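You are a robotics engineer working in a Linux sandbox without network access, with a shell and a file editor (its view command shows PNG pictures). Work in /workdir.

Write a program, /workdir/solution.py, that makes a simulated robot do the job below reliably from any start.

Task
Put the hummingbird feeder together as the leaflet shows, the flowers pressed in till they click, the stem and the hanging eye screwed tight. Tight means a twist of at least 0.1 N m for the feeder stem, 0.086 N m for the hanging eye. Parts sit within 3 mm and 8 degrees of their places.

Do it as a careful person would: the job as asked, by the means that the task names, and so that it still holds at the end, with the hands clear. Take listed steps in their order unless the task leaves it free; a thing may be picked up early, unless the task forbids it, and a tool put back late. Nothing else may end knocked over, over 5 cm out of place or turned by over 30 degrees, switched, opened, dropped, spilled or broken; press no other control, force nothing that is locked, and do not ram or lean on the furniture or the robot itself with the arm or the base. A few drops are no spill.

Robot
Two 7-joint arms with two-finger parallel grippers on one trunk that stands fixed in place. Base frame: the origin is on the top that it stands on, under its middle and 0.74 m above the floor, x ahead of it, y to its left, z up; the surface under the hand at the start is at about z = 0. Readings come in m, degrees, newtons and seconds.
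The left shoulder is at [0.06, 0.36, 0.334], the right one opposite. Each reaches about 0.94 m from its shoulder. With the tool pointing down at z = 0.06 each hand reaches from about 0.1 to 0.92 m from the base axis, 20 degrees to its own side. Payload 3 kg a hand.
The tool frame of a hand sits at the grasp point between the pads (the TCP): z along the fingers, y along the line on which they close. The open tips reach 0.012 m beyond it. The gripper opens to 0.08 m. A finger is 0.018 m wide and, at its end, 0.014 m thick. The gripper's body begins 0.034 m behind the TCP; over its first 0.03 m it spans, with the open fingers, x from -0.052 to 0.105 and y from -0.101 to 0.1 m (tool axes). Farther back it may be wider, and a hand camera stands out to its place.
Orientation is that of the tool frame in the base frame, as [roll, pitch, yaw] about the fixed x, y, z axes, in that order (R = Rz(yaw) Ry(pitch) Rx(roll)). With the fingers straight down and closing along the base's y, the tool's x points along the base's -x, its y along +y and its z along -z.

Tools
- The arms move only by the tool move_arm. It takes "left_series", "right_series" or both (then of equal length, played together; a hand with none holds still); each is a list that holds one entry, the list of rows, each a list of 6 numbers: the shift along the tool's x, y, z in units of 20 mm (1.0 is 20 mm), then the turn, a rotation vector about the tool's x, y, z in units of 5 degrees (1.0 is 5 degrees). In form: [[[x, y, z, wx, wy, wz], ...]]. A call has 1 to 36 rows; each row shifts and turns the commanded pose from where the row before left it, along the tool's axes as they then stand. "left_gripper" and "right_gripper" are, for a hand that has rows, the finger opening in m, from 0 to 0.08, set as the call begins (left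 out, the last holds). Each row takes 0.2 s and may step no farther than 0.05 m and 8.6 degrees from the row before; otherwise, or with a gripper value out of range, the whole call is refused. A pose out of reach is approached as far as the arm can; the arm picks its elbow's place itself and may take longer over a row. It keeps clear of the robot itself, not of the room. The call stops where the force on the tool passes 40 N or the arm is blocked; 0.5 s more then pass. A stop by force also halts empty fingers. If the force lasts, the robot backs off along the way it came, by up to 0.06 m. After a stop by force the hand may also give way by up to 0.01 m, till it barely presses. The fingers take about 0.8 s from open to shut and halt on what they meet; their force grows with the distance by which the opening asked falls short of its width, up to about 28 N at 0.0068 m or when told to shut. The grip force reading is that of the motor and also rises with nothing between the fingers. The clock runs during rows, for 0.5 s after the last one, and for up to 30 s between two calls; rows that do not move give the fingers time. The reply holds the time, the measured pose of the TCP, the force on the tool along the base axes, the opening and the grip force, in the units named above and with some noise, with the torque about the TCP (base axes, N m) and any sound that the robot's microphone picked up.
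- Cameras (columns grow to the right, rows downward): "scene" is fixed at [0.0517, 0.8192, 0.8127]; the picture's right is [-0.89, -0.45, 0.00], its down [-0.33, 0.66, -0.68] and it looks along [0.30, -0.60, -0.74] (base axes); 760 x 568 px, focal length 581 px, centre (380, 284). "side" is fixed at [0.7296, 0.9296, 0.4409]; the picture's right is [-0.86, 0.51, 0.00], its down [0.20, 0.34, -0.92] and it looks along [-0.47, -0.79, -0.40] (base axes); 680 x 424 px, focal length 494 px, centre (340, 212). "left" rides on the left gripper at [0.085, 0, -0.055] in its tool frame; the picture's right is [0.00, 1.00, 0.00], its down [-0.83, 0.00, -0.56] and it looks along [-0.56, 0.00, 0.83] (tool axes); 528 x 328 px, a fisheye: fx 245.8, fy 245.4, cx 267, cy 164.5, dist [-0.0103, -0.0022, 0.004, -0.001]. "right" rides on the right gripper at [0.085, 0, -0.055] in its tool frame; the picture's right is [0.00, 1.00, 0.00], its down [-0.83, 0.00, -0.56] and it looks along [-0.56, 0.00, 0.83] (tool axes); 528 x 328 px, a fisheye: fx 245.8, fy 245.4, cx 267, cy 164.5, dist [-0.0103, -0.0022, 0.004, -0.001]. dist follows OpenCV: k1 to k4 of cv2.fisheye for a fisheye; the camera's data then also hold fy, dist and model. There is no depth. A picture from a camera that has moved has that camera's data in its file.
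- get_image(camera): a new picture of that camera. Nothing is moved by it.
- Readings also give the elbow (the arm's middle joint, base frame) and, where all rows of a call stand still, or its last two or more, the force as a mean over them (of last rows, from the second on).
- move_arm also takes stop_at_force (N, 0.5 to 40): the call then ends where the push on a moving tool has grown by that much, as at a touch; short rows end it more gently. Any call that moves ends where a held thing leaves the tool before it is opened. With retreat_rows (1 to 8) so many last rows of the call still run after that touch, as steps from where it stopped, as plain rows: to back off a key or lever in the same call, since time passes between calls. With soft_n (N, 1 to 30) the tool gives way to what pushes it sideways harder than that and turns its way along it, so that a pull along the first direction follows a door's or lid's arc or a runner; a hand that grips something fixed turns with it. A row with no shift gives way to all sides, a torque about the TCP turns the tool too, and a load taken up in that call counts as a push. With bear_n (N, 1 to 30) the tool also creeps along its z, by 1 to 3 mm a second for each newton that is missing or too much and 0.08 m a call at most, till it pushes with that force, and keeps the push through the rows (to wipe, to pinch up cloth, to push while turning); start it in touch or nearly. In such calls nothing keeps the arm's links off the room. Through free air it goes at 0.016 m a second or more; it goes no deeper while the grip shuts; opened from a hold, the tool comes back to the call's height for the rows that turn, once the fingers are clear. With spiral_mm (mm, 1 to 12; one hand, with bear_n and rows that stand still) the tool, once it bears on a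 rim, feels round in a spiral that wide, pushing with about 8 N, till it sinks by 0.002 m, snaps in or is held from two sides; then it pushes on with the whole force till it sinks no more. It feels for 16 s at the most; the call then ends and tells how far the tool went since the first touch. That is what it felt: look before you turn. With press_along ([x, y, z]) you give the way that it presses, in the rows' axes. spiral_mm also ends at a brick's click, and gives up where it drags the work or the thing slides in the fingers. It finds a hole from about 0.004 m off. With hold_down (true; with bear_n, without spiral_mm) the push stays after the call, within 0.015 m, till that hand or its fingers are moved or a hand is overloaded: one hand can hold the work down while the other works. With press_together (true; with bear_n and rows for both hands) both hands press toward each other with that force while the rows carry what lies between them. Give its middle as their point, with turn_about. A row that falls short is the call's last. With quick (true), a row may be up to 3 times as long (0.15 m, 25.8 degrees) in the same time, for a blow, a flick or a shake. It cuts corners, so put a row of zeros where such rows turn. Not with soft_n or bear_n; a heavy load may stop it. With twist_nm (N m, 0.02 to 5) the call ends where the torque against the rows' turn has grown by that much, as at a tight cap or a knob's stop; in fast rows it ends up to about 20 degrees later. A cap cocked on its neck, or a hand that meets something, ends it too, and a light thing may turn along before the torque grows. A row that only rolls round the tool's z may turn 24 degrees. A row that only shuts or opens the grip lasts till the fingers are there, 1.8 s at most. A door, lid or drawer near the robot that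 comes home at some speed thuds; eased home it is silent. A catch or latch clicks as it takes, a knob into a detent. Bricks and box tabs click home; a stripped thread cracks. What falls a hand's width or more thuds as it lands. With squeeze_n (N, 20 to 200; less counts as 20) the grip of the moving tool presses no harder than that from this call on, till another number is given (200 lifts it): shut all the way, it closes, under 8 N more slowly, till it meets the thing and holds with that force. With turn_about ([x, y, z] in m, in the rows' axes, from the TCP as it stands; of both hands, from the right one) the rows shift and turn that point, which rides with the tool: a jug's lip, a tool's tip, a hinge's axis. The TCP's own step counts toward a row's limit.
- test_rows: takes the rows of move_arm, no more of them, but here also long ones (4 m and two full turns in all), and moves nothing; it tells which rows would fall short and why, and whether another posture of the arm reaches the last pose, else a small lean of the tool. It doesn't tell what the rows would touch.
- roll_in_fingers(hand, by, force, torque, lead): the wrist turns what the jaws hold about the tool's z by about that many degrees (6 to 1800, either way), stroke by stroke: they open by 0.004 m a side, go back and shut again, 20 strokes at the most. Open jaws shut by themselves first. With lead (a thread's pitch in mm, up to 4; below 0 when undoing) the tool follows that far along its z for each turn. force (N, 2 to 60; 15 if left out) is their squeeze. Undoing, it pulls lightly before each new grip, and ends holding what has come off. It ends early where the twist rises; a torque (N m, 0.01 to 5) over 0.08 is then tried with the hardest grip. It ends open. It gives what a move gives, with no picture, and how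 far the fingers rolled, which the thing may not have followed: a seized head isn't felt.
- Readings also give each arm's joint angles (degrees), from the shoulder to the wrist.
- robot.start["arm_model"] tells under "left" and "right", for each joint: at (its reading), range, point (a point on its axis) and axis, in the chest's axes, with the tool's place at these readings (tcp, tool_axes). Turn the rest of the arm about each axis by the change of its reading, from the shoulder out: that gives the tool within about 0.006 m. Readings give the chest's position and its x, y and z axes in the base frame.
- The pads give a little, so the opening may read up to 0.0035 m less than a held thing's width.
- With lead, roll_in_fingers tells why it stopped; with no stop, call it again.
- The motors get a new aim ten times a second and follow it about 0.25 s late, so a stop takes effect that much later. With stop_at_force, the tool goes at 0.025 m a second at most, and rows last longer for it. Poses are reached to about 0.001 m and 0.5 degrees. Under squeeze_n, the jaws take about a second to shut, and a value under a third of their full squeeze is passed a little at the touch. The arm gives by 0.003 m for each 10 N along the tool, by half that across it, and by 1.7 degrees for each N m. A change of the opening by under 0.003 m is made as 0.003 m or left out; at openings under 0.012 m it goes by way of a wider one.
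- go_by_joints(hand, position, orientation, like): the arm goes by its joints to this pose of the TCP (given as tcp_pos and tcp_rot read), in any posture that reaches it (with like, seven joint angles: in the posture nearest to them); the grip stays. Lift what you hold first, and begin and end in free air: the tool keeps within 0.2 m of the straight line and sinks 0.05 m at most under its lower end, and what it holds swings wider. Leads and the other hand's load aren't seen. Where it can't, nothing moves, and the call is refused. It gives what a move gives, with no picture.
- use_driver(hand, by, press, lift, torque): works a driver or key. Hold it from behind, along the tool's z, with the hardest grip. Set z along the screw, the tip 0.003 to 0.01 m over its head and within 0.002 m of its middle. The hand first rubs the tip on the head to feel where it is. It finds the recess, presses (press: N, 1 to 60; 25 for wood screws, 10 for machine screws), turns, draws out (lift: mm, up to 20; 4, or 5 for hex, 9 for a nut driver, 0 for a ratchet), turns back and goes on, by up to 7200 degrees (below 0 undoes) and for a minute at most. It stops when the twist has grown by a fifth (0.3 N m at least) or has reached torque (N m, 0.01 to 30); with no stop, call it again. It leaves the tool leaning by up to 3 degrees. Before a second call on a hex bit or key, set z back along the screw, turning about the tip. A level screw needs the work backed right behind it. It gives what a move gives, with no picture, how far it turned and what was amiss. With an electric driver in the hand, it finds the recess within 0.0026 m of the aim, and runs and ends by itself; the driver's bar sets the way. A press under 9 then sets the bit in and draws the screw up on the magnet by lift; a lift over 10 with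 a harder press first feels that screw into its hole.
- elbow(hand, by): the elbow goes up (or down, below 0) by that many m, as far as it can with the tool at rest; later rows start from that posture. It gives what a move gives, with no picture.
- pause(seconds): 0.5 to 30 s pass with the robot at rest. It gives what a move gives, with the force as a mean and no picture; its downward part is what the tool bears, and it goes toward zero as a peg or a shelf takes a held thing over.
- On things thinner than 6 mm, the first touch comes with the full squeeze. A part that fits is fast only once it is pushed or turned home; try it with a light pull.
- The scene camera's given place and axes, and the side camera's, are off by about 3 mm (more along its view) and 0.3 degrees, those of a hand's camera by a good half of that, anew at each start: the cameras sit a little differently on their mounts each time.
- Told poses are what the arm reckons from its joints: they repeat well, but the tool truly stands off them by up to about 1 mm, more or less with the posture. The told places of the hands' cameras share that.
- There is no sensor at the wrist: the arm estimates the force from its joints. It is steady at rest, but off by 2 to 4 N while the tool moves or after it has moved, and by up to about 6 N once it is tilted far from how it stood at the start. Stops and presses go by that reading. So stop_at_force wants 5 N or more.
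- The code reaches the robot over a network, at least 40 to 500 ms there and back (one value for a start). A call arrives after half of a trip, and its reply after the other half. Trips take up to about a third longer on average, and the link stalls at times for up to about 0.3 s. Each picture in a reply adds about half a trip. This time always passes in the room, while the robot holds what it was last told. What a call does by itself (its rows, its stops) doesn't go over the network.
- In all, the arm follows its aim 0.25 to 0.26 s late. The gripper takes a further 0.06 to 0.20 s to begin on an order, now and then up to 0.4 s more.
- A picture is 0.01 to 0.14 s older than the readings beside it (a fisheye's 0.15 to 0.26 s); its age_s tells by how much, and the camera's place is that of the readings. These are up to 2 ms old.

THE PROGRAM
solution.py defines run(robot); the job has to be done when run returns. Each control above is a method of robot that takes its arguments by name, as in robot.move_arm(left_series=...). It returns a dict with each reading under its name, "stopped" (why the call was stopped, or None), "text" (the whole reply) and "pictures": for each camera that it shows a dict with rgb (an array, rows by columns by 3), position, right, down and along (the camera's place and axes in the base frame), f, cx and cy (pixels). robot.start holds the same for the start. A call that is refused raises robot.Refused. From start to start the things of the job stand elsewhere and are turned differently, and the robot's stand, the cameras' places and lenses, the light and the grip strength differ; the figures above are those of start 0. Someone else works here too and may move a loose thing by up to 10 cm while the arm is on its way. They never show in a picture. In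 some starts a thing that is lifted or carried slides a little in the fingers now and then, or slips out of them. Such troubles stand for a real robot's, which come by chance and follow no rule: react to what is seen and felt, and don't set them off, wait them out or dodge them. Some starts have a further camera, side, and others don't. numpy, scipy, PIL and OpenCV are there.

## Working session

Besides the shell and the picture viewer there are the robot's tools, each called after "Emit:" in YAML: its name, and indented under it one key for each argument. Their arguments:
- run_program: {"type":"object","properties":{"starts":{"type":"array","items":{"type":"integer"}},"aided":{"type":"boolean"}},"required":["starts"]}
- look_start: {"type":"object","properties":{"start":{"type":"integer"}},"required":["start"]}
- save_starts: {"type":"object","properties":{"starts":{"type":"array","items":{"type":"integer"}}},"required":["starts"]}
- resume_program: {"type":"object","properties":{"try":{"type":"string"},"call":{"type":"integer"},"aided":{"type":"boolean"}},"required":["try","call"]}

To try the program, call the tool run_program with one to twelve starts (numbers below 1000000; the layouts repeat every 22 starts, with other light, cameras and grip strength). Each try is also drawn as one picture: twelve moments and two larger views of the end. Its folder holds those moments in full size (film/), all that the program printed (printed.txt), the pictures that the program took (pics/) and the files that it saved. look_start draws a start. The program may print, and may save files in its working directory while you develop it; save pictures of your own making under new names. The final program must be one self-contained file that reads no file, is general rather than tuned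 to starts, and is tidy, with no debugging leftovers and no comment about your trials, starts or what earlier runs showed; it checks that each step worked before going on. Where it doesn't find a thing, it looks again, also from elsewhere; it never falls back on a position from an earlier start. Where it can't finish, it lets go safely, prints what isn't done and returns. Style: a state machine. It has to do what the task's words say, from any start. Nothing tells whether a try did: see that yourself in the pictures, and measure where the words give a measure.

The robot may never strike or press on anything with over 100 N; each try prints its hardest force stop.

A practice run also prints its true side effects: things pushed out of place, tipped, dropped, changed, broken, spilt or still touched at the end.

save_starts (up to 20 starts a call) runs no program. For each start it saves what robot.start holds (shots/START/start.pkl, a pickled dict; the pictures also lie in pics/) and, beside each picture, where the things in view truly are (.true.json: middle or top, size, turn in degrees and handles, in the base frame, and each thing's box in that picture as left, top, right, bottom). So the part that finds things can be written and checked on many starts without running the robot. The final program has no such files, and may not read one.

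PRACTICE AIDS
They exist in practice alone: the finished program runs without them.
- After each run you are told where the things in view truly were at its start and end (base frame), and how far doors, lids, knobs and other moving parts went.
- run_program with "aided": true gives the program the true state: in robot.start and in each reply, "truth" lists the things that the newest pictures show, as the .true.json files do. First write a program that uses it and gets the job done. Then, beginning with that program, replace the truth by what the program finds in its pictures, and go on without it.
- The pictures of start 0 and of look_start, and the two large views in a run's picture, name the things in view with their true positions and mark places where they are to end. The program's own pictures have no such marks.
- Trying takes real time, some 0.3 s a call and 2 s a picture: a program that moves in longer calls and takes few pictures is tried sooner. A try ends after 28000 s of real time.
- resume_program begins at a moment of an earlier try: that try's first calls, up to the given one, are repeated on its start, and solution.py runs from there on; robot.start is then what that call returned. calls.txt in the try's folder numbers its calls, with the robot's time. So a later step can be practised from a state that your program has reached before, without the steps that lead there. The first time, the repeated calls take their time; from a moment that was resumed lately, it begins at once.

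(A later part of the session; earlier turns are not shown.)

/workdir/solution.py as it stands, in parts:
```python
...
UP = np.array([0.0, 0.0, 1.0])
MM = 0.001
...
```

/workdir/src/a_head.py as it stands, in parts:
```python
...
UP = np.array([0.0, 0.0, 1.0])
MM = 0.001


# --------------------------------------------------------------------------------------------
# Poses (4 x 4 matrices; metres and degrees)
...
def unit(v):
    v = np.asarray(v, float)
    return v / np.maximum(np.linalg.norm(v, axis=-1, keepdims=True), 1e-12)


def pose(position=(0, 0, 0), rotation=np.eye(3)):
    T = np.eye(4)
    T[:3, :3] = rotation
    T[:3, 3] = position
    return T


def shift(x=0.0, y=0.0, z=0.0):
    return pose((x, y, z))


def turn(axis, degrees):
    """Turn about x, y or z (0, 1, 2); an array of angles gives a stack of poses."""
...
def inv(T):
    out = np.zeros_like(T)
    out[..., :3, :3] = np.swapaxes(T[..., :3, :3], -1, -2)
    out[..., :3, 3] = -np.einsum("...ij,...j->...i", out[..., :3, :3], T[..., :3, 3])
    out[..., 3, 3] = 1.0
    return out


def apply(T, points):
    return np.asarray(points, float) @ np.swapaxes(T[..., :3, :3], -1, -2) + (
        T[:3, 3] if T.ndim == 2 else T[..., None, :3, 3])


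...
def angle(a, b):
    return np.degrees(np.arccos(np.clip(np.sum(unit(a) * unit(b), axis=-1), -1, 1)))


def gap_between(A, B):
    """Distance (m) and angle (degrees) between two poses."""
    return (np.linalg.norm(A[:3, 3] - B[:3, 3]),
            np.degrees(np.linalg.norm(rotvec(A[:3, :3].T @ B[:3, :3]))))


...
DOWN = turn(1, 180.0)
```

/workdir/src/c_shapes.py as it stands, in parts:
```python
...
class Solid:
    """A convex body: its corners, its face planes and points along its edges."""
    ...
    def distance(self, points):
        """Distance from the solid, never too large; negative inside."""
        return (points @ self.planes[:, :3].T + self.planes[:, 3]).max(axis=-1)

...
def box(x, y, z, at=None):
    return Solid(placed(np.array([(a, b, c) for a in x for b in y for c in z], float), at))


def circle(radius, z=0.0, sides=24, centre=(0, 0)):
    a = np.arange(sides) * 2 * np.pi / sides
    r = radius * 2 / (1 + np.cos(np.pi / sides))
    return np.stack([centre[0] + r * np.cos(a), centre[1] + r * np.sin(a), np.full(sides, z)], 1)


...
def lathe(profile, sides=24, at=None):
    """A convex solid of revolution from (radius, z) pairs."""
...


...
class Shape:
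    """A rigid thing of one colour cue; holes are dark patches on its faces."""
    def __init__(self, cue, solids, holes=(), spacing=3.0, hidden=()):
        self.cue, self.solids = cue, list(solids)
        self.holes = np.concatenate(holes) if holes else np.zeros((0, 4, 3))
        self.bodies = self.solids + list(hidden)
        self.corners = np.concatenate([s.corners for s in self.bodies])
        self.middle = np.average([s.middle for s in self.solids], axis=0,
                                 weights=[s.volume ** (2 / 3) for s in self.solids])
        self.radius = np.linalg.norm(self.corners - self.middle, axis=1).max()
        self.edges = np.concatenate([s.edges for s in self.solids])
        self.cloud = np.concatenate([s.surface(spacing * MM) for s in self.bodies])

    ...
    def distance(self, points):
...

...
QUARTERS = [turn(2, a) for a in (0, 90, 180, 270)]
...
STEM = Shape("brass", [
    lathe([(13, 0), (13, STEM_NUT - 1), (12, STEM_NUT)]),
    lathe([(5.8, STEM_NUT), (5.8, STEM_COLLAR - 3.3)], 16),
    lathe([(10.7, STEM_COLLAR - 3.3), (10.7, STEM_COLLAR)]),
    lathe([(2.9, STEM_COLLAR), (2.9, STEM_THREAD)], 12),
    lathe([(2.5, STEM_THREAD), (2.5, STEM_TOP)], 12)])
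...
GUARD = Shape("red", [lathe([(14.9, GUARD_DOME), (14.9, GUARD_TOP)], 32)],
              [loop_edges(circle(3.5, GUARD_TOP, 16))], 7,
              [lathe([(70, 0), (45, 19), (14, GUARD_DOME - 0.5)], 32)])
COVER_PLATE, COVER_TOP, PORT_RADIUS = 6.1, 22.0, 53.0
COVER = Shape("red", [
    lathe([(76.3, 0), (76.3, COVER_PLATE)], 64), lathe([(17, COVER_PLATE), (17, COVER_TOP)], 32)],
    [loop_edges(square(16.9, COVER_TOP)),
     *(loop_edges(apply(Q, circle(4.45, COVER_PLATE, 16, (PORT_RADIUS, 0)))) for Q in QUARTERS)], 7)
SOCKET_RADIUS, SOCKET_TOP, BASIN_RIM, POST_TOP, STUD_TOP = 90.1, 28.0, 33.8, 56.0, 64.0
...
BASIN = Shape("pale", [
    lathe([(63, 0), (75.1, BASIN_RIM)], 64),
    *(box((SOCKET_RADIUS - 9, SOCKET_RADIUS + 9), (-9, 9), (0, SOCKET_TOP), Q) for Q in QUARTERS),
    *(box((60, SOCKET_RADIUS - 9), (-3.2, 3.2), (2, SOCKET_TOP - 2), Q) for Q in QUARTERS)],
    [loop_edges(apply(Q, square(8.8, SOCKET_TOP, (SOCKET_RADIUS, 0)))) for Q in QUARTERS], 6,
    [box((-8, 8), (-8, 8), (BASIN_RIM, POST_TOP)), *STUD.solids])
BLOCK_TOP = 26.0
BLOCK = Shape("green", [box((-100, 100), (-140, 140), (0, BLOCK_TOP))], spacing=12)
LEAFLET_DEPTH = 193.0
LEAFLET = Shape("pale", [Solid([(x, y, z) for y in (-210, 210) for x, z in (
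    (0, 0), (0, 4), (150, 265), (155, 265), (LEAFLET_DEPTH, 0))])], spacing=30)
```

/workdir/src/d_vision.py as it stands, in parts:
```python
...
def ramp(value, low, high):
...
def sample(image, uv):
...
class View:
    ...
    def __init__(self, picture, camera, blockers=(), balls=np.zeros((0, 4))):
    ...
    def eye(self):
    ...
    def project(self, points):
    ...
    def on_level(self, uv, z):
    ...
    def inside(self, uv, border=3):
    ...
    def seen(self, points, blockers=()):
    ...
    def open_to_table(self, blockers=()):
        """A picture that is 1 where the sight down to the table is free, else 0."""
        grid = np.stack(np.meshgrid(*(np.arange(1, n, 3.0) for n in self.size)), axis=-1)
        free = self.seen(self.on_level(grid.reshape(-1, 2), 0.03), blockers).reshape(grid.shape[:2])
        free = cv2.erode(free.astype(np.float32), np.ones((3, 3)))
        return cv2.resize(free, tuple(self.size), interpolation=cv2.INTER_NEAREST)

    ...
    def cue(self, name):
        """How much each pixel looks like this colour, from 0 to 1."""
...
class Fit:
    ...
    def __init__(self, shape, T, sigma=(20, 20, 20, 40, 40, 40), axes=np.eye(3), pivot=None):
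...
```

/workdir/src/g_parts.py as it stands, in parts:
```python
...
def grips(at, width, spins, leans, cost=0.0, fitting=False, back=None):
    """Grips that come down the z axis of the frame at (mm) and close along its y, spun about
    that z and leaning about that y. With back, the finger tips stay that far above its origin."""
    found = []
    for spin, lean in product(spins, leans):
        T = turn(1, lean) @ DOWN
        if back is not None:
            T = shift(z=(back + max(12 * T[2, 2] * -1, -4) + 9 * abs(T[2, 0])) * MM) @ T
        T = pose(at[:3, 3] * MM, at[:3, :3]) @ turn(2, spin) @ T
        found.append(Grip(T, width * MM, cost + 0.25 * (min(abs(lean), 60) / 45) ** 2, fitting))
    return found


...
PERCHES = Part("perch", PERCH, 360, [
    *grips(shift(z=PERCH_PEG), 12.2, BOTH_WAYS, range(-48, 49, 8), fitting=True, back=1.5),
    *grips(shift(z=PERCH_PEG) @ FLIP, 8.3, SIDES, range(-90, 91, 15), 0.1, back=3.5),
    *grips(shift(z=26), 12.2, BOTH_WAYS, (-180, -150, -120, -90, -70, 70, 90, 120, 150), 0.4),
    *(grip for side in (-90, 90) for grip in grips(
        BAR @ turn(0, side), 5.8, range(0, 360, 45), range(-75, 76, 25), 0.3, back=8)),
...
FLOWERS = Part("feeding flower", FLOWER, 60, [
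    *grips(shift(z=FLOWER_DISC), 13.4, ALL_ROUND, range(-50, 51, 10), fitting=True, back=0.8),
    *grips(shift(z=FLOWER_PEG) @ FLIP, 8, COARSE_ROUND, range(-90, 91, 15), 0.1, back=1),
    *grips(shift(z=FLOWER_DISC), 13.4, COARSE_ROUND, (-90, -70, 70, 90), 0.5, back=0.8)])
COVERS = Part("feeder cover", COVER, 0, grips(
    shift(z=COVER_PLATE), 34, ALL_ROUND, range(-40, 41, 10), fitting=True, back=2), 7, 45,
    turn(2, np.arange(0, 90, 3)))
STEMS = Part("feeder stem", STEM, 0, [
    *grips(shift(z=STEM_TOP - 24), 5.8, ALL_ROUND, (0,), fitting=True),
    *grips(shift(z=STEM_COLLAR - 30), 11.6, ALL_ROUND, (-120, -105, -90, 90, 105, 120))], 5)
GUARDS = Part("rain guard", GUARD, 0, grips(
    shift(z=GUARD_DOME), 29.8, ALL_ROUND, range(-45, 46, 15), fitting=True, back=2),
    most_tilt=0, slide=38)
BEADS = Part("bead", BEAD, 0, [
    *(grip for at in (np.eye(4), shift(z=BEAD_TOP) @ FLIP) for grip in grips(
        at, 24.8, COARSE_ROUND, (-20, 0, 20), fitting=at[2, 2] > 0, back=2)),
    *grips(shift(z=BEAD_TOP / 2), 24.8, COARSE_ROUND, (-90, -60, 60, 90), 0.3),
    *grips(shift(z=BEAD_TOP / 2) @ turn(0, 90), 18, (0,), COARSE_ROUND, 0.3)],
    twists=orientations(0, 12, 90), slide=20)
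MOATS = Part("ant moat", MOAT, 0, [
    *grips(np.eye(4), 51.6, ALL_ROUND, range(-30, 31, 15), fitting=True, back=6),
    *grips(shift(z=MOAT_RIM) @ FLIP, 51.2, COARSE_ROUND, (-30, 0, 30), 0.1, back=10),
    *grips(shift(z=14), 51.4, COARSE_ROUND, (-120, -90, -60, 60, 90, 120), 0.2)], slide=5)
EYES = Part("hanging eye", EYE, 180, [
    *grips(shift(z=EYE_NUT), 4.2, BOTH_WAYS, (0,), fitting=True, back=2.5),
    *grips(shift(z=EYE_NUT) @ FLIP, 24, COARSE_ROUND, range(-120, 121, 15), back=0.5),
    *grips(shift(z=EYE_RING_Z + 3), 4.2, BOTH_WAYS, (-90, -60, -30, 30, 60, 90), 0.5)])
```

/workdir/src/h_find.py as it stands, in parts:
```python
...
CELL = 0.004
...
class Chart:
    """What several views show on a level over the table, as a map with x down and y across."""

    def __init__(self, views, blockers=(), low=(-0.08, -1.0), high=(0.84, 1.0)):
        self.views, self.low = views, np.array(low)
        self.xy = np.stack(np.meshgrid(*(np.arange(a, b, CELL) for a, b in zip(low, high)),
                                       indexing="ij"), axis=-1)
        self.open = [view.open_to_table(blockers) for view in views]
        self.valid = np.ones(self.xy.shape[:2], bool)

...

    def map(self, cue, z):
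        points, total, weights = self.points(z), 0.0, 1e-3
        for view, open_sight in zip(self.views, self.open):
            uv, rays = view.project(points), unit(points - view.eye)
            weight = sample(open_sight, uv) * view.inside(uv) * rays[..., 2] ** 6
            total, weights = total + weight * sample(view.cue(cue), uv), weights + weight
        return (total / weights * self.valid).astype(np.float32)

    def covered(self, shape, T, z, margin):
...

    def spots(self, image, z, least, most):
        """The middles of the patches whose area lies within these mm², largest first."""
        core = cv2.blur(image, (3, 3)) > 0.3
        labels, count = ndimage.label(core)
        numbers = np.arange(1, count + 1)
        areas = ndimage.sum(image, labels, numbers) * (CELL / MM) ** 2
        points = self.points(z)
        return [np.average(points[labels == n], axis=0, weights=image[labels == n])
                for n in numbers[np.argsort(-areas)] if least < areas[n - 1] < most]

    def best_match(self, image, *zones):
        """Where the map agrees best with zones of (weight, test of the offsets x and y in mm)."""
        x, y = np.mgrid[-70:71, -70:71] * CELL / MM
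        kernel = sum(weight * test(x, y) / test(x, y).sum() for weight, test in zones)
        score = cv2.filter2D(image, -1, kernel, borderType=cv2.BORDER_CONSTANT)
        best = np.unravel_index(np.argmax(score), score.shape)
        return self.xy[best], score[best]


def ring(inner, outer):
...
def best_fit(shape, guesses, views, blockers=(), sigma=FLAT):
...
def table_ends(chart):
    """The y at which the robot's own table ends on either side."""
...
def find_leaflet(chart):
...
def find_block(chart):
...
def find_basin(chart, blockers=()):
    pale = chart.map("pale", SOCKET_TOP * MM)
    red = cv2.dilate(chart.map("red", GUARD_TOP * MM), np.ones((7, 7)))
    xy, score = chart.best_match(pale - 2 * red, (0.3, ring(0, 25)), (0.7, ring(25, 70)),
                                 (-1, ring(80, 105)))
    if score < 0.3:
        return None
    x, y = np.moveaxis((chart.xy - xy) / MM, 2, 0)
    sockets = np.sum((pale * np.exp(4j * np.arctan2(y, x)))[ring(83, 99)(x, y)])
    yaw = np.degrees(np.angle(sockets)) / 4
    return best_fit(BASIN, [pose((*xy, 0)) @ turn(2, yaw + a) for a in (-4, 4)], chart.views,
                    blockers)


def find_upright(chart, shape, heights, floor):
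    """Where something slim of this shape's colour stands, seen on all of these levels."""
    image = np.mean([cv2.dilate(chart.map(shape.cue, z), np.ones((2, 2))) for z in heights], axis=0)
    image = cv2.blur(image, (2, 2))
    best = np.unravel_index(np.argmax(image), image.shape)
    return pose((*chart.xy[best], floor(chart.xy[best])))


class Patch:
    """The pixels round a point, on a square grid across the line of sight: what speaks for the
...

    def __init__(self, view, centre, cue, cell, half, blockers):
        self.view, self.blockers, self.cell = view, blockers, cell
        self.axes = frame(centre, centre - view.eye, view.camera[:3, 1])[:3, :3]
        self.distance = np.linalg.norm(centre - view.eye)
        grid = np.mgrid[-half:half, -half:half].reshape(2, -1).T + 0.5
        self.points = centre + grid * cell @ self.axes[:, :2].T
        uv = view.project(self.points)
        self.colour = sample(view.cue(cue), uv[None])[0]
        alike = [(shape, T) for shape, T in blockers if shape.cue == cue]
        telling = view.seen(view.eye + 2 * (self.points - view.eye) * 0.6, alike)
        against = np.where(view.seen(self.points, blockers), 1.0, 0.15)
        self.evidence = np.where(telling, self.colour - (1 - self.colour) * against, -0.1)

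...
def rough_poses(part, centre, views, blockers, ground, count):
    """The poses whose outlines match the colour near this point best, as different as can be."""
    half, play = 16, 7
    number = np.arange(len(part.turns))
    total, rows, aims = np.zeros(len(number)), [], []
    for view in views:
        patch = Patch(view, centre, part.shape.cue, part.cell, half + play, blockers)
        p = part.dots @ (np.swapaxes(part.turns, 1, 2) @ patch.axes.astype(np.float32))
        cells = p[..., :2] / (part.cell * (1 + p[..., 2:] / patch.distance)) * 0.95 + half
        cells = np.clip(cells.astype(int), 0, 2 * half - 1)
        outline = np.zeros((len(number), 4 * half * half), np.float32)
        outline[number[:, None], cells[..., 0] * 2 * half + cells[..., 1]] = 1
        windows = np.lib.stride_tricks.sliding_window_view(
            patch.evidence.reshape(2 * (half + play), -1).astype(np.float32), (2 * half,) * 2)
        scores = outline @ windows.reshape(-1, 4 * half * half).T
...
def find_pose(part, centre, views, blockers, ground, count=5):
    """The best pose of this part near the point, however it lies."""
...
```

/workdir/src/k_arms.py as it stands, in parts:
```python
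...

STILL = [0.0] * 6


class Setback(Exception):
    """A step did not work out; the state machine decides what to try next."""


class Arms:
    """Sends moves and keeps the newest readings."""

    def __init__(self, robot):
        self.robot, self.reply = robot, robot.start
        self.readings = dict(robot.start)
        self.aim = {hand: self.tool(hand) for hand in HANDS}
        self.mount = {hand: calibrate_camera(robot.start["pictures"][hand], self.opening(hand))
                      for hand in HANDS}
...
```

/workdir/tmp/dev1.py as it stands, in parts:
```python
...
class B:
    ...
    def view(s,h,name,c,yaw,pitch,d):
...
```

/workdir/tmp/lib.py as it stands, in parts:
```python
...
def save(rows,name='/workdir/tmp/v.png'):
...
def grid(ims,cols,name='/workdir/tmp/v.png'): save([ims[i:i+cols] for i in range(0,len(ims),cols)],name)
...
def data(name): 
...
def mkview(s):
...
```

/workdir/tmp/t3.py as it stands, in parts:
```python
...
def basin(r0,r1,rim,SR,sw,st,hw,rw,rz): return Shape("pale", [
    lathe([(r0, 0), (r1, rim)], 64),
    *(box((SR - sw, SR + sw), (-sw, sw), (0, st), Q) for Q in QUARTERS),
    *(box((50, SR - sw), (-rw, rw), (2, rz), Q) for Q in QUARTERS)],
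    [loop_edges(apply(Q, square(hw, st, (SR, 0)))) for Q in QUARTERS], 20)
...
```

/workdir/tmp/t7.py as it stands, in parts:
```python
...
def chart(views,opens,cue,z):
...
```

```bash
cd /workdir; python - <<'EOF'
import re
p='src/d_vision.py'; s=open(p).read()
s=s.replace("free = self.seen(self.on_level(grid.reshape(-1, 2), 0.03), blockers).reshape(grid.shape[:2])","free = self.seen(self.on_level(grid.reshape(-1, 2), MM), blockers).reshape(grid.shape[:2])")
open(p,'w').write(s)
p='src/c_shapes.py'; s=open(p).read()
s=s.replace("""        self.cue, self.solids = cue, list(solids)
""","""        self.cue, self.solids = cue, list(solids)
        self.colour = "brass" if cue == "yellow" else cue
""")
open(p,'w').write(s)
p='src/h_find.py'; s=open(p).read()
s=s.replace("""    def __init__(self, view, centre, cue, cell, half, blockers):
        self.view, self.blockers, self.cell = view, blockers, cell""","""    def __init__(self, view, centre, wanted, cell, half, blockers):
        self.view, self.blockers, self.cell = view, blockers, cell""")
s=s.replace("sample(view.cue(cue), uv[None])[0]\n        alike = [(shape, T) for shape, T in blockers if shape.cue == cue]","sample(view.cue(wanted.cue), uv[None])[0]\n        alike = [(shape, T) for shape, T in blockers if shape.colour == wanted.colour]")
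s=s.replace("Patch(view, centre, part.shape.cue,","Patch(view, centre, part.shape,")
s=s.replace('''    def __init__(self, views, blockers=(), low=(-0.08, -1.0), high=(0.84, 1.0)):
        self.views, self.low = views, np.array(low)
''','''    def __init__(self, views, blockers=(), low=(-0.08, -1.0), high=(0.84, 1.0)):
        self.views = views
''')
s=s.replace('''    def spots(self, image, z, least, most):
        """The middles of the patches whose area lies within these mm², largest first."""
        core = cv2.blur(image, (3, 3)) > 0.3
        labels, count = ndimage.label(core)
        numbers = np.arange(1, count + 1)
        areas = ndimage.sum(image, labels, numbers) * (CELL / MM) ** 2
        points = self.points(z)
        return [np.average(points[labels == n], axis=0, weights=image[labels == n])
                for n in numbers[np.argsort(-areas)] if least < areas[n - 1] < most]
''','''    def spots(self, cue, z, least):
        """The patches of this colour with at least that many mm², as (middle, area)."""
        image, points = self.map(cue, z), self.points(z)
        labels, count = ndimage.label(cv2.blur(image, (3, 3)) > 0.2)
        areas = ndimage.sum(image, labels, np.arange(1, count + 1)) * (CELL / MM) ** 2
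        return [(np.average(points[labels == k + 1], axis=0, weights=image[labels == k + 1]),
                 areas[k]) for k in np.argsort(-areas) if areas[k] > least]
''')
s=s.replace('''def find_upright(chart, shape, heights, floor):
    """Where something slim of this shape's colour stands, seen on all of these levels."""
    image = np.mean([cv2.dilate(chart.map(shape.cue, z), np.ones((2, 2))) for z in heights], axis=0)
    image = cv2.blur(image, (2, 2))
    best = np.unravel_index(np.argmax(image), image.shape)
    return pose((*chart.xy[best], floor(chart.xy[best])))
''','''def find_cover(chart, z):
    xy, score = chart.best_match(chart.map("red", z + COVER_PLATE * MM), (1, ring(0, 74)),
                                 (-0.5, ring(80, 100)))
    return best_fit(COVER, [pose((*xy, z))], chart.views) if score > 0.5 else None


def find_guard(chart, blockers):
    red, pale = chart.map("red", 0.043), chart.map("pale", 0.012)
    xy, score = chart.best_match(red + 0.5 * cv2.blur(pale, (25, 25)) * (red > 0.3),
                                 (1, ring(0, 14)), (-1, ring(20, 40)))
    return best_fit(GUARD, [pose((*xy, 0))], chart.views, blockers) if score > 0.5 else None


def find_standing_stem(chart, floor, blockers):
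    """The stem shows at the same spot on all the levels of its height."""
    image = np.mean([cv2.dilate(chart.map("brass", z), np.ones((2, 2)))
                     for z in np.arange(0.04, 0.125, 0.012)], axis=0)
    image = cv2.blur(image, (2, 2))
    xy = chart.xy[np.unravel_index(np.argmax(image), image.shape)]
    fit = best_fit(STEM, [pose((*xy, floor(xy)))], chart.views, blockers, (20, 20, 1, 2, 2, 1))
    return fit if fit.support > 0.3 else None
''')
open(p,'w').write(s)
EOF
cat > tmp/t10.py <<'EOF'
exec(open('tmp/lib.py').read())
for n in (0,3,6,12):
    D=data(f'008_start{n}'); V=[mkview(s) for s in D['shots'] if s['tag']=='survey']; t=time.time()
    ch=Chart(V); ends=table_ends(ch); ch.valid&=(ch.xy[...,1]>ends[0])&(ch.xy[...,1]<ends[1])
    L=find_leaflet(ch); B=find_block(ch); ch.valid&=~ch.covered(LEAFLET,L.T,0.004,0.01); Ba=find_basin(ch); valid=ch.valid
    tr={t_['name'].split()[-1]:np.array(t_['centre']) for t_ in D['truth']}
    bl=[(LEAFLET,L.T),(BLOCK,B.T)]
    C=find_cover(ch,0)
    ch=Chart(V,[(LEAFLET,L.T),(COVER,C.T)]); ch.valid=valid
    G=find_guard(ch,bl); S=find_standing_stem(ch,lambda xy:0.006,bl)
    print(n,[(k,((f.T[:2,3]-tr[k][:2])*1000).round(1),round(f.support,2)) if f else None for k,f in (('cover',C),('guard',G),('stem',S))],'%.1fs'%(time.time()-t))
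    known=[(BLOCK,B.T),(COVER,C.T),(GUARD,G.T),(STEM,S.T),(BASIN,Ba.T)]
    z=np.where(ch.covered(BLOCK,B.T,0.01,0),0.026,0)+0.012
    for col in ('red','brass','teal','green'):
        ch=Chart(V,[(LEAFLET,L.T)]+[(s,T) for s,T in known if s.colour==col]); ch.valid=valid
        out=[]
        for c,a in ch.spots(col,z,30):
            t_=min(D['truth'],key=lambda t:np.linalg.norm(t['centre'][:2]-c[:2])); d=np.linalg.norm(t_['centre'][:2]-c[:2])
            out.append('%s %.0f a%.0f'%(t_['name'].split()[-1],d*1000,a))
        print('   ',col,out)
    print('%.1fs'%(time.time()-t))
EOF
python tmp/t10.py
```

```text
0 [('cover', array([ 0.2, -0.3]), np.float64(0.96)), ('guard', array([ 0. , -0.5]), np.float64(0.99)), ('stem', array([0.8, 0.1]), np.float64(0.85))] 4.4s
    red ['perch 7 a938', 'perch 3 a868', 'perch 2 a740', 'perch 1 a380']
    brass ['flower 1 a1034', 'flower 1 a980', 'eye 5 a831', 'flower 2 a775', 'flower 2 a766']
    teal ['bead 1 a465']
    green ['moat 1 a2049']
5.8s
3 [('cover', array([ 0.4, -1.3]), np.float64(0.99)), ('guard', array([ 0.5, -1.1]), np.float64(0.8)), ('stem', array([-0.2, -0.4]), np.float64(0.82))] 4.4s
    red ['perch 1 a868', 'perch 1 a841', 'perch 4 a815', 'perch 1 a597']
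    brass ['flower 21 a2610', 'flower 44 a1526', 'flower 1 a971', 'eye 6 a514', 'flower 37 a171', 'moat 22 a137', 'moat 27 a58', 'basin 126 a53']
    teal ['bead 2 a371']
    green ['moat 3 a2253']
5.9s
6 [('cover', array([-1.8, -1.2]), np.float64(0.81)), ('guard', array([-0.9, -1.4]), np.float64(0.99)), ('stem', array([-0.9, -0.3]), np.float64(0.89))] 4.4s
    red ['perch 1 a844', 'perch 2 a734', 'perch 5 a690', 'perch 4 a632']
    brass ['flower 6 a2080', 'flower 1 a998', 'flower 1 a986', 'eye 4 a983', 'flower 45 a57']
    teal ['bead 6 a216']
    green ['moat 1 a2196', 'bead 3 a50']
5.9s
12 [('cover', array([-0.3, -1.3]), np.float64(0.76)), ('guard', array([-1.7, -1.2]), np.float64(0.99)), ('stem', array([ 0.6, -0.5]), np.float64(0.75))] 4.5s
    red ['perch 6 a876', 'perch 1 a829', 'perch 3 a751', 'perch 4 a745', 'cover 77 a39']
    brass ['flower 10 a1013', 'flower 2 a973', 'flower 0 a968', 'eye 5 a943', 'flower 2 a870', 'perch 140 a79', 'flower 71 a58', 'guard 130 a56']
    teal ['bead 3 a469']
    green ['moat 1 a2367', 'perch 66 a73', 'perch 49 a45', 'stem 117 a43']
6.1s
```

```bash
cd /workdir; cat > tmp/t11.py <<'EOF'
exec(open('tmp/lib.py').read())
D=data('008_start3'); V=[mkview(s) for s in D['shots'] if s['tag']=='survey']
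v=V[2]
g=lambda a:np.dstack([a*255]*3).astype(np.uint8)
save([[v.rgb.astype(np.uint8),g(v.cue('brass'))],[g(v.cue('yellow')),g(v.cue('green'))]])
EOF
python tmp/t11.py
```

```text
(no output)
```

View /workdir/tmp/v.png

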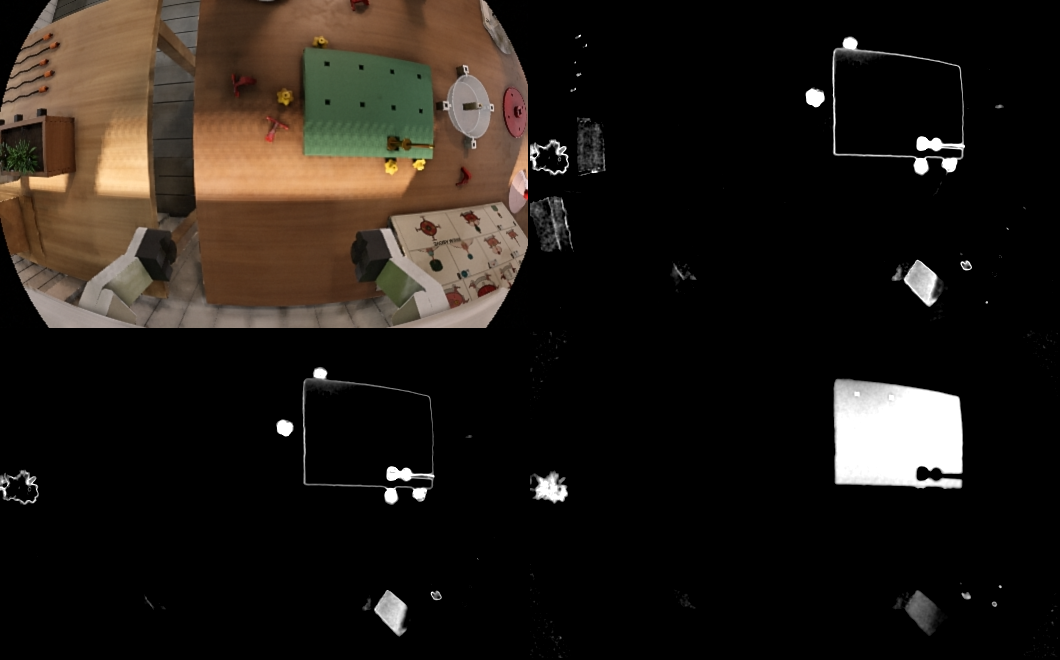

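```bash
cd /workdir; python - <<'EOF'
p='src/h_find.py'; s=open(p).read()
s=s.replace('''    def map(self, cue, z):
        points, total, weights = self.points(z), 0.0, 1e-3
        for view, open_sight in zip(self.views, self.open):
            uv, rays = view.project(points), unit(points - view.eye)
            weight = sample(open_sight, uv) * view.inside(uv) * rays[..., 2] ** 6
            total, weights = total + weight * sample(view.cue(cue), uv), weights + weight
''','''    def map(self, cue, z, thinnest=1):
        """The cue on that level; lines thinner than so many pixels are left out."""
        points, total, weights = self.points(z), 0.0, 1e-3
        for view, open_sight in zip(self.views, self.open):
            image = cv2.morphologyEx(view.cue(cue), cv2.MORPH_OPEN, np.ones((thinnest, thinnest)))
            uv, rays = view.project(points), unit(points - view.eye)
            weight = sample(open_sight, uv) * view.inside(uv) * rays[..., 2] ** 6
            total, weights = total + weight * sample(image, uv), weights + weight
''')
s=s.replace("image, points = self.map(cue, z), self.points(z)","image, points = self.map(cue, z, 3), self.points(z)")
open(p,'w').write(s)
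EOF
python tmp/t10.py | grep -v cover.,
```

```text
    red ['perch 7 a914', 'perch 3 a832', 'perch 2 a680', 'perch 2 a345']
    brass ['flower 1 a1025', 'flower 1 a973', 'flower 2 a769', 'flower 2 a758', 'eye 6 a739']
    teal ['bead 1 a461']
    green ['moat 1 a2024']
6.1s
    red ['perch 1 a839', 'perch 1 a814', 'perch 4 a784', 'perch 2 a521']
    brass ['flower 1 a960', 'flower 2 a950', 'flower 2 a873', 'flower 2 a844', 'eye 8 a439']
    teal ['bead 2 a365']
    green ['moat 3 a2251']
6.2s
    red ['perch 1 a803', 'perch 1 a654', 'perch 3 a602', 'perch 5 a588']
    brass ['flower 20 a1670', 'flower 1 a993', 'flower 1 a981', 'eye 4 a924']
    teal ['bead 7 a187']
    green ['moat 1 a2164']
6.2s
    red ['perch 6 a854', 'perch 2 a747', 'perch 3 a709', 'perch 4 a702', 'cover 77 a37']
    brass ['flower 2 a967', 'flower 0 a961', 'eye 5 a883', 'flower 2 a863', 'flower 2 a782']
    teal ['bead 3 a463']
    green ['moat 1 a2364', 'perch 66 a73', 'perch 49 a45', 'stem 117 a43']
6.0s
```

```bash
cd /workdir; python - <<'EOF'
p='src/h_find.py'; s=open(p).read()
a=s.index("    def spots(self"); b=s.index("    def best_match")
s=s[:a]+'''    def spots(self, cue, z, radius, least=110):
        """The middles of the patches of this colour that have at least so many mm²."""
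        image, points = self.map(cue, z, 3), self.points(z)
        found = []
        while True:
            smooth = cv2.GaussianBlur(image, (0, 0), 0.4 * radius / CELL)
            middle = points[np.unravel_index(np.argmax(smooth), smooth.shape)]
            for _ in range(3):
                near = np.linalg.norm(self.xy - middle[:2], axis=2) < radius
                if image[near].sum() * (CELL / MM) ** 2 < least:
                    return found
                middle = np.average(points[near], axis=0, weights=image[near])
            image[np.linalg.norm(self.xy - middle[:2], axis=2) < radius + CELL] = 0
            found.append(middle)

'''+s[b:]
s=s.replace('''    if score < 0.3:
        return None
    x, y = np.moveaxis((chart.xy - xy) / MM, 2, 0)
    sockets = np.sum((pale * np.exp(4j * np.arctan2(y, x)))[ring(83, 99)(x, y)])
    yaw = np.degrees(np.angle(sockets)) / 4
    return best_fit(BASIN, [pose((*xy, 0)) @ turn(2, yaw + a) for a in (-4, 4)], chart.views,
                    blockers)
''','''    return fit_basin(chart, xy, blockers) if score > 0.3 else None


def fit_basin(chart, xy, blockers):
    """The basin round this middle; the four sockets tell how it is turned."""
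    image = chart.map("pale", SOCKET_TOP * MM) + chart.map("red", SOCKET_TOP * MM)
    x, y = np.moveaxis((chart.xy - xy) / MM, 2, 0)
    sockets = np.sum((image * np.exp(4j * np.arctan2(y, x)))[ring(83, 99)(x, y)])
    yaw = np.degrees(np.angle(sockets)) / 4
    return best_fit(BASIN, [pose((*xy, 0)) @ turn(2, yaw + a) for a in (-4, 4)], chart.views,
                    blockers)
''')
open(p,'w').write(s)
p='src/g_parts.py'; s=open(p).read()
s=s.replace('''        T = turn(1, lean) @ DOWN
        if back is not None:
            T = shift(z=(back + max(12 * T[2, 2] * -1, -4) + 9 * abs(T[2, 0])) * MM) @ T
''','''        T = turn(1, lean) @ DOWN @ shift(z=-3 * MM * abs(np.sin(np.radians(lean))))
        if back is not None:
            T[2, 3] = (back + max(-12 * T[2, 2], -4) + 9 * abs(T[2, 0])) * MM
''')
open(p,'w').write(s)
EOF
cat > src/i_world.py <<'EOF'


# --------------------------------------------------------------------------------------------
# What is known about the table
# --------------------------------------------------------------------------------------------

SMALL_PARTS = {"red": ((PERCHES,), 30 * MM), "brass": ((FLOWERS, EYES), 21 * MM),
               "teal": ((BEADS,), 18 * MM), "green": ((MOATS,), 34 * MM)}
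LUMP = Shape("dark", [lathe([(30, -12), (30, 28)], 10)], spacing=20)
UNSEEN = Shape("dark", [box((130, 800), (-1000, 1000), (0, 160)), Solid(
    [(x, y, z) for y in (-1000, 1000) for x, z in ((520, 0), (640, 270), (800, 270), (800, 0))])],
    spacing=300)
NEXT_TABLE = Shape("dark", [box((-300, 900), (0, 600), (0, 250))], spacing=300)


class Thing:
    """A part at a pose, or, unless posed, just a patch of colour that may be one of some kinds."""

    def __init__(self, kinds, T, posed=True):
        self.kinds, self.T, self.posed = kinds, T, posed

    @property
    def part(self):
        return self.kinds[0]

    @property
    def centre(self):
        return apply(self.T, self.part.shape.middle) if self.posed else self.T[:3, 3]

    def body(self):
        return self.part.shape if self.posed else LUMP, self.T


class World:
    """The poses of the leaflet, the block and the basin, the loose parts and the seated ones."""

    def __init__(self):
        self.leaflet = self.block = self.basin = None
        self.ends = None
        self.loose, self.seated = [], []

    @property
    def wall(self):
        return 0.76 if self.leaflet is None else self.leaflet[0, 3] + LEAFLET_DEPTH * MM + 0.01

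    def count(self, part):
        return sum(thing.part is part for thing in self.seated)

    def find(self, part):
        return next(thing for thing in self.seated if thing.part is part)

    def known(self, without=()):
        """The (shape, pose) of everything whose pose is known."""
        fixed = [(LEAFLET, self.leaflet), (BLOCK, self.block), (BASIN, self.basin)]
        return [(shape, T) for shape, T in fixed if T is not None and shape not in without] + [
            thing.body() for thing in self.seated + self.loose
            if thing.posed and thing not in without]

    def obstacles(self, without=()):
        found = self.known(without) + [thing.body() for thing in self.loose
                                       if not thing.posed and thing not in without]
        if self.ends is None:
            return found + [(UNSEEN, np.eye(4))]
        return found + [(NEXT_TABLE, shift(y=self.ends[0] - 0.7)),
                        (NEXT_TABLE, shift(y=self.ends[1] + 0.1))]

    def ground(self, xy):
        """The height of what a loose part lies on at these places."""
        points = np.concatenate([xy, np.full(np.shape(xy)[:-1] + (1,), 0.01)], axis=-1)
        z = np.zeros(points.shape[:-1])
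        if self.block is not None:
            z[BLOCK.distance(apply(inv(self.block), points)) < 0] = BLOCK_TOP * MM
        if self.count(COVERS):
            z[np.linalg.norm(xy - self.basin[:2, 3], axis=-1) < 0.076] = (
                BASIN_RIM + COVER_PLATE) * MM
        return z

    def move_feeder(self, D):
        self.basin = D @ self.basin
        for thing in self.seated:
            thing.T = D @ thing.T

    def chart(self, views, colour=None, **region):
        """A chart of the robot's own table, without the leaflet and the known things of a colour."""
        hidden = [(shape, T) for shape, T in self.known()
                  if shape.colour == colour or shape is LEAFLET]
        chart = Chart(views, hidden, **region)
        chart.valid = (chart.xy[..., 1] > self.ends[0]) & (chart.xy[..., 1] < self.ends[1])
        return chart

    def survey(self, views, wanted):
        """Finds everything anew in views of the whole table. Of the large parts, only the wanted
        ones are looked for."""
        self.loose, self.leaflet, self.block = [], None, None
        self.ends = table_ends(Chart(views))
        chart = self.chart(views)
        self.leaflet, self.block = (fit.T if fit else None
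                                    for fit in (find_leaflet(chart), find_block(chart)))
        chart = self.chart(views)
        self.locate_feeder(chart)
        if COVERS in wanted:
            self.add(COVERS, find_cover(chart, 0))
        if GUARDS in wanted:
            self.add(GUARDS, find_guard(self.chart(views, "red"), self.known()))
        if STEMS in wanted:
            self.add(STEMS, find_standing_stem(
                chart, lambda xy: 6 * MM * (self.ground(xy) > 0), self.known()))
        self.restock(views)

    def add(self, part, fit):
        if fit:
            self.loose.append(Thing((part,), fit.T))

    def locate_feeder(self, chart):
        if self.count(COVERS):
            cover = find_cover(chart, BASIN_RIM * MM)
            fit = cover and fit_basin(chart, cover.T[:2, 3], [(COVER, cover.T)])
        else:
            fit = find_basin(chart)
        if not fit:
            raise Setback("the basin is not to be seen")
        if self.basin is None:
            self.basin = fit.T
        else:
            T = min((fit.T @ Q for Q in QUARTERS), key=lambda T: gap_between(T, self.basin)[1])
            self.move_feeder(T @ inv(self.basin))

    def restock(self, views, middle=None, radius=0.12):
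        """Lists the small things in the views anew, all over the table or round a point."""
        region = {}
        if middle is not None:
            region = dict(low=middle[:2] - radius - 0.04, high=middle[:2] + radius + 0.04)
            known = self.known([thing for thing in self.loose if self.is_small(thing)])
            self.loose = [thing for thing in self.loose if not (
                self.is_small(thing) and np.linalg.norm((thing.centre - middle)[:2]) < radius
                and any(view.seen(thing.centre[None], known)[0] for view in views))]
        for colour, (kinds, size) in SMALL_PARTS.items():
            chart = self.chart(views, colour, **region)
            for spot in chart.spots(colour, self.ground(chart.xy) + 0.012, size):
                listed = any(np.linalg.norm((thing.centre - spot)[:2]) < size
                             for thing in self.loose if thing.part in kinds)
                if not listed and (middle is None or np.linalg.norm((spot - middle)[:2]) < radius):
                    self.loose.append(Thing(kinds, pose(spot), posed=False))

    @staticmethod
    def is_small(thing):
        return thing.part not in (COVERS, GUARDS, STEMS)

    def identify(self, thing, views):
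        """Finds out what the thing is and how it lies; tells whether the views show that well."""
        blockers = self.known([thing])
        ground = float(self.ground(thing.centre[:2]))
        fits = [find_pose(part, thing.centre, views, blockers, ground) for part in thing.kinds]
        fit, part = max(zip(fits, thing.kinds), key=lambda pair: pair[0].score)
        if fit.support < 0.4 or fit.purities.mean() < 0.3:
            return False
        thing.kinds, thing.T, thing.posed = (part,), fit.T, True
        return True
EOF
python - <<'EOF'
s=open('/workdir/src/k_arms.py').read()
a=s.index("class Setback"); b=s.index("class Arms")
blk=s[a:b]; s=s[:a]+s[b:]
s=s.replace('STILL = [0.0] * 6\n\n\n','')
open('/workdir/src/k_arms.py','w').write(s)
h=open('/workdir/src/a_head.py').read()
h=h.replace("MM = 0.001\n\n\n","MM = 0.001\n\n\n"+blk,1)
open('/workdir/src/a_head.py','w').write(h)
EOF
cat > tmp/t10.py <<'EOF'
exec(open('tmp/lib.py').read())
for n in (0,3,6,12):
    D=data(f'008_start{n}'); V=[mkview(s) for s in D['shots'] if s['tag']=='survey']; t=time.time()
    w=World(); w.survey(V,(COVERS,GUARDS,STEMS)); out=[]
    for th in w.loose:
        c=th.centre; t_=min(D['truth'],key=lambda t:np.linalg.norm(t['centre'][:2]-c[:2])); d=np.linalg.norm(t_['centre'][:2]-c[:2])
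        out.append('%s/%s %.0f'%(th.part.name.split()[-1],t_['name'].split()[-1],d*1000))
    print(n,len(out),out,'%.1fs'%(time.time()-t))
    by={}
    for s in D['shots']:
        if isinstance(s['tag'],tuple) and s['tag'][0]!='basin': by.setdefault((s['tag'][0],tuple(s['tag'][1])),[]).append(s)
    for (k,c),ss in by.items():
        c=np.array(c); vs=[mkview(s) for s in ss]; t=time.time()
        w.restock(vs,c); th=min(w.loose,key=lambda th:np.linalg.norm((th.centre-c)[:2])); t1=time.time()-t
        d=np.linalg.norm((th.centre-c)[:2]); ok=w.identify(th,vs)
        print('  ',k,len(vs),th.part.name.split()[-1],ok,'%.0f'%(d*1000),len(w.loose),'%.1f %.1f'%(t1,time.time()-t),end=';')
    print()
EOF
python tmp/t10.py
```

```text
0 14 ['cover/cover 0', 'guard/guard 1', 'stem/stem 1', 'perch/perch 7', 'perch/perch 3', 'perch/perch 2', 'perch/perch 1', 'flower/flower 1', 'flower/flower 1', 'flower/flower 2', 'flower/flower 2', 'flower/eye 7', 'bead/bead 1', 'moat/moat 1'] 6.7s
   flower 2 flower True 1 14 0.2 1.4;   guard 1 guard True 1 14 0.1 0.1;   cover 1 cover True 0 14 0.1 0.3;   eye 2 eye True 8 14 0.1 1.0;   moat 1 moat True 9 14 0.1 0.3;   bead 1 bead True 1 14 0.1 0.2;   perch 2 perch True 3 14 0.2 0.8;   perch 2 perch True 7 15 0.2 0.6;   flower 2 flower True 2 15 0.2 1.2;   stem 1 stem True 1 19 0.1 0.3;   perch 2 perch True 3 21 0.2 0.9;   perch 2 perch True 7 19 0.2 0.8;   flower 2 flower True 1 19 0.2 1.3;
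3 14 ['cover/cover 1', 'guard/guard 1', 'stem/stem 0', 'perch/perch 1', 'perch/perch 0', 'perch/perch 4', 'perch/perch 2', 'flower/flower 1', 'flower/flower 2', 'flower/flower 1', 'flower/flower 2', 'flower/eye 10', 'bead/bead 2', 'moat/moat 3'] 6.7s
   perch 2 perch True 2 14 0.2 0.8;   cover 2 cover True 1 14 0.2 0.5;   guard 1 guard True 1 14 0.1 0.1;   eye 2 eye True 6 15 0.2 1.0;   bead 1 bead True 2 16 0.1 0.3;   moat 1 moat True 9 15 0.1 0.2;   perch 2 perch True 3 15 0.2 0.7;   perch 2 perch True 1 15 0.2 0.6;   flower 2 flower True 0 16 0.2 1.3;   flower 1 flower True 0 16 0.1 0.8;   perch 2 perch True 2 16 0.2 0.7;   stem 1 stem True 0 20 0.1 0.3;   flower 2 flower True 2 21 0.2 1.6;   flower 2 eye True 2 21 0.2 1.5;
6 14 ['cover/cover 2', 'guard/guard 2', 'stem/stem 1', 'perch/perch 1', 'perch/perch 1', 'perch/perch 4', 'perch/perch 5', 'flower/flower 1', 'flower/flower 1', 'flower/flower 1', 'flower/flower 1', 'flower/eye 5', 'bead/bead 6', 'moat/moat 1'] 6.7s
   perch 2 perch True 2 14 0.2 0.8;   eye 2 eye True 7 14 0.2 1.2;   guard 1 guard True 2 14 0.1 0.1;   bead 1 bead True 5 14 0.1 0.2;   cover 2 cover True 2 14 0.2 0.4;   perch 2 perch True 5 14 0.2 0.9;   flower 2 flower True 0 13 0.2 1.2;   perch 2 perch True 2 13 0.2 0.7;   stem 1 stem True 1 13 0.1 0.3;   flower 2 flower True 1 14 0.2 1.2;   flower 2 flower True 2 14 0.2 1.4;   flower 2 flower True 1 14 0.2 1.2;
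12 18 ['cover/cover 1', 'guard/guard 2', 'stem/stem 1', 'perch/perch 6', 'perch/perch 4', 'perch/perch 4', 'perch/perch 1', 'perch/cover 76', 'flower/flower 0', 'flower/flower 2', 'flower/flower 2', 'flower/flower 2', 'flower/eye 7', 'flower/guard 132', 'flower/guard 172', 'bead/bead 3', 'moat/moat 1', 'moat/perch 56'] 6.8s
   guard 1 guard True 2 18 0.1 0.1;   moat 1 moat True 6 18 0.1 0.3;   eye 2 eye True 10 18 0.2 1.3;   bead 1 bead True 1 18 0.1 0.3;   apple 2 bead False 464 18 0.1 0.3;   perch 2 perch True 2 20 0.1 0.6;   flower 2 flower True 1 18 0.2 1.3;   flower 2 flower True 1 18 0.2 1.3;   perch 2 perch True 6 18 0.2 0.9;   stem 1 stem True 1 18 0.1 0.2;   flower 2 flower True 1 18 0.1 1.3;   perch 1 perch True 9 19 0.1 0.5;   perch 1 perch True 7 20 0.1 0.4;   flower 2 flower True 1 20 0.2 1.2;   cover 2 cover True 1 19 0.2 0.5;
```

```bash
cd /workdir; cat > tmp/t11.py <<'EOF'
exec(open('tmp/lib.py').read())
ims=[]
def mark(v,w,D):
    im=v.rgb.astype(np.uint8).copy()
    for th in w.loose:
        d=min(np.linalg.norm(t['centre'][:2]-th.centre[:2]) for t in D['truth'])
        cv2.circle(im,tuple(v.project(th.centre).round().astype(int)),6,(0,255,255) if d>0.015 else (255,255,255),1)
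    return im
for n,want in ((0,'stem'),(3,'last'),(12,'survey')):
    D=data(f'008_start{n}'); V=[mkview(s) for s in D['shots'] if s['tag']=='survey']
    w=World(); w.survey(V,(COVERS,GUARDS,STEMS))
    if want=='survey': ims+=[mark(V[5],w,D),mark(V[2],w,D)]; continue
    by={}
    for s in D['shots']:
        if isinstance(s['tag'],tuple) and s['tag'][0]!='basin': by.setdefault((s['tag'][0],tuple(s['tag'][1])),[]).append(s)
    key=list(by)[-1] if want=='last' else [k for k in by if k[0]==want][0]
    c=np.array(key[1]); vs=[mkview(s) for s in by[key]]; w.restock(vs,c)
    ims+=[mark(v,w,D) for v in (vs*2)[:2]]
    if want=='last':
        th=min(w.loose,key=lambda th:np.linalg.norm((th.centre-c)[:2])); print(th.centre-c)
        for p in (FLOWERS,EYES):
            f=find_pose(p,th.centre,vs,w.known([th]),0); print(p.name,f.score,f.support,f.purities,angle(f.T[:3,2],UP))
grid(ims,2)
EOF
python tmp/t11.py
```

```text
[-0.001  0.001 -0.002]
feeding flower 405.6919055538956 0.7862903225806451 [0.807 0.927] 51.325118838350456
hanging eye 425.2723602147753 0.483695652173913 [0.901 0.952] 123.20605735795752
```

View /workdir/tmp/v.png

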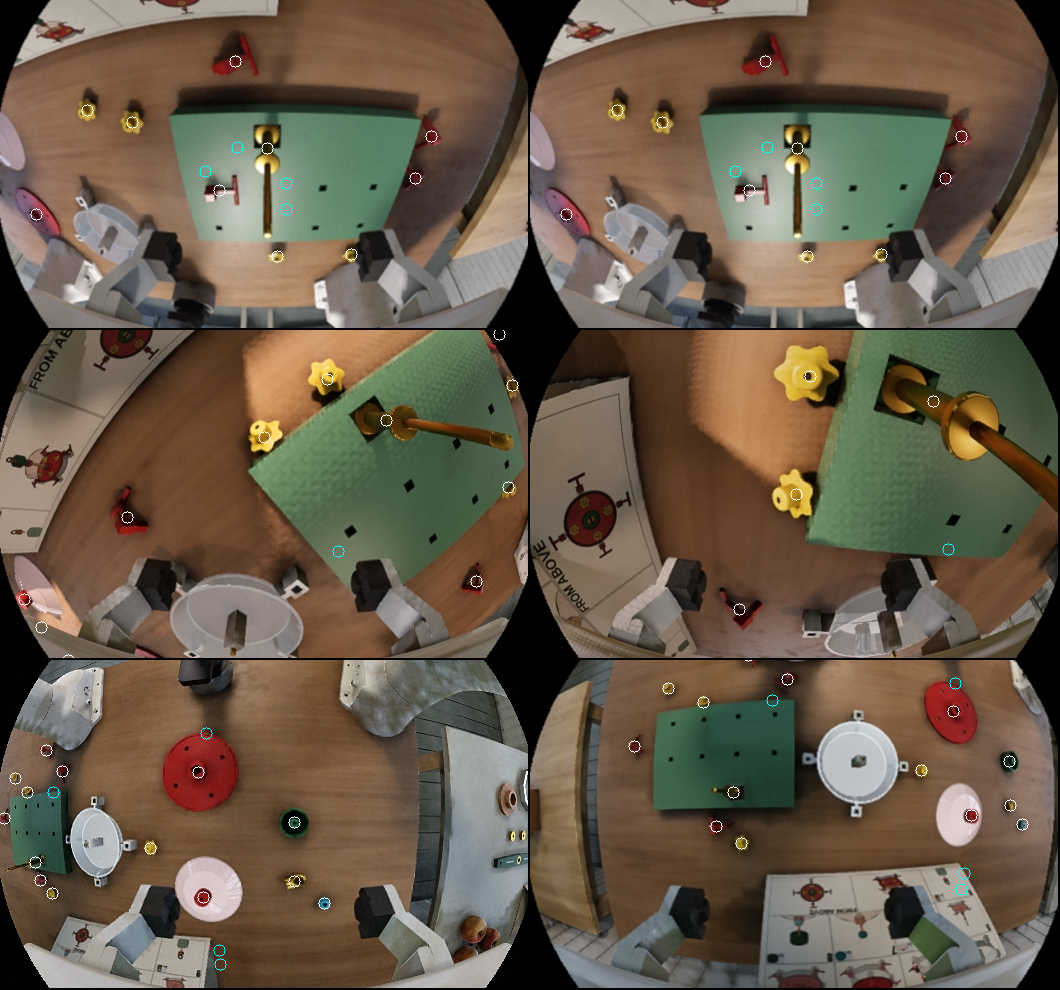

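```bash
cd /workdir; python - <<'EOF'
p='src/h_find.py'; s=open(p).read()
s=s.replace("image, points = self.map(cue, z, 3), self.points(z)","image, points = ramp(self.map(cue, z, 3), 0.2, 0.7), self.points(z)")
s=s.replace("points, total, weights = self.points(z), 0.0, 1e-3","points, total, weights = self.points(z), 0.0, 0.03")
open(p,'w').write(s)
p='src/i_world.py'; s=open(p).read()
s=s.replace("""        chart.valid = (chart.xy[..., 1] > self.ends[0]) & (chart.xy[..., 1] < self.ends[1])
""","""        chart.valid = (chart.xy[..., 1] > self.ends[0]) & (chart.xy[..., 1] < self.ends[1])
        for shape, T in hidden:
            if shape in (LEAFLET, BLOCK, COVER):
                chart.valid &= ~chart.covered(shape, T, T[2, 3] + 2 * MM, 8 * MM)
""")
s=s.replace("key=lambda pair: pair[0].score)","key=lambda pair: pair[0].score * pair[0].support)")
open(p,'w').write(s)
EOF
sed -i "s/'%.1f %.1f'%(t1,time.time()-t),//; s/print('  ',k,len(vs),th.part.name.split()\[-1\],ok,'%.0f'%(d\*1000),/print('',k,th.part.name.split()[-1] if k not in th.part.name else '','' if ok else 'FAIL',/" tmp/t10.py; python tmp/t10.py
```

```text
0 14 ['cover/cover 0', 'guard/guard 1', 'stem/stem 1', 'perch/perch 7', 'perch/perch 3', 'perch/perch 2', 'perch/perch 1', 'flower/flower 1', 'flower/flower 1', 'flower/flower 2', 'flower/flower 2', 'flower/eye 6', 'bead/bead 1', 'moat/moat 1'] 7.5s
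 flower   14; guard   14; cover   14; eye   14; moat   15; bead   15; perch   15; perch   15; flower   15; stem   15; perch   18; perch   17; flower   17;
3 14 ['cover/cover 1', 'guard/guard 1', 'stem/stem 0', 'perch/perch 1', 'perch/perch 1', 'perch/perch 4', 'perch/perch 2', 'flower/flower 1', 'flower/flower 2', 'flower/flower 1', 'flower/flower 2', 'flower/eye 10', 'bead/bead 2', 'moat/moat 3'] 7.2s
 perch   14; cover   14; guard   14; eye   14; bead   15; moat   15; perch   15; perch   15; flower   15; flower   15; perch   15; stem   18; flower   18; flower   17;
6 14 ['cover/cover 2', 'guard/guard 2', 'stem/stem 1', 'perch/perch 1', 'perch/perch 1', 'perch/perch 4', 'perch/perch 4', 'flower/flower 1', 'flower/flower 1', 'flower/flower 1', 'flower/flower 1', 'flower/eye 4', 'bead/bead 8', 'moat/moat 1'] 7.0s
 perch   14; eye   14; guard   14; bead   14; cover   14; perch   14; flower   13; perch   13; stem   13; flower   14; flower   14; flower   13;
12 14 ['cover/cover 1', 'guard/guard 2', 'stem/stem 1', 'perch/perch 7', 'perch/perch 2', 'perch/perch 3', 'perch/perch 4', 'flower/flower 2', 'flower/flower 0', 'flower/flower 2', 'flower/eye 5', 'flower/flower 2', 'bead/bead 3', 'moat/moat 1'] 7.4s
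 guard   14; moat   14; eye   14; bead   14; apple bead FAIL 14; perch   14; flower   14; flower eye  14; perch   14; stem   14; flower   14; perch   14; perch   13; flower   13; cover   13;
```

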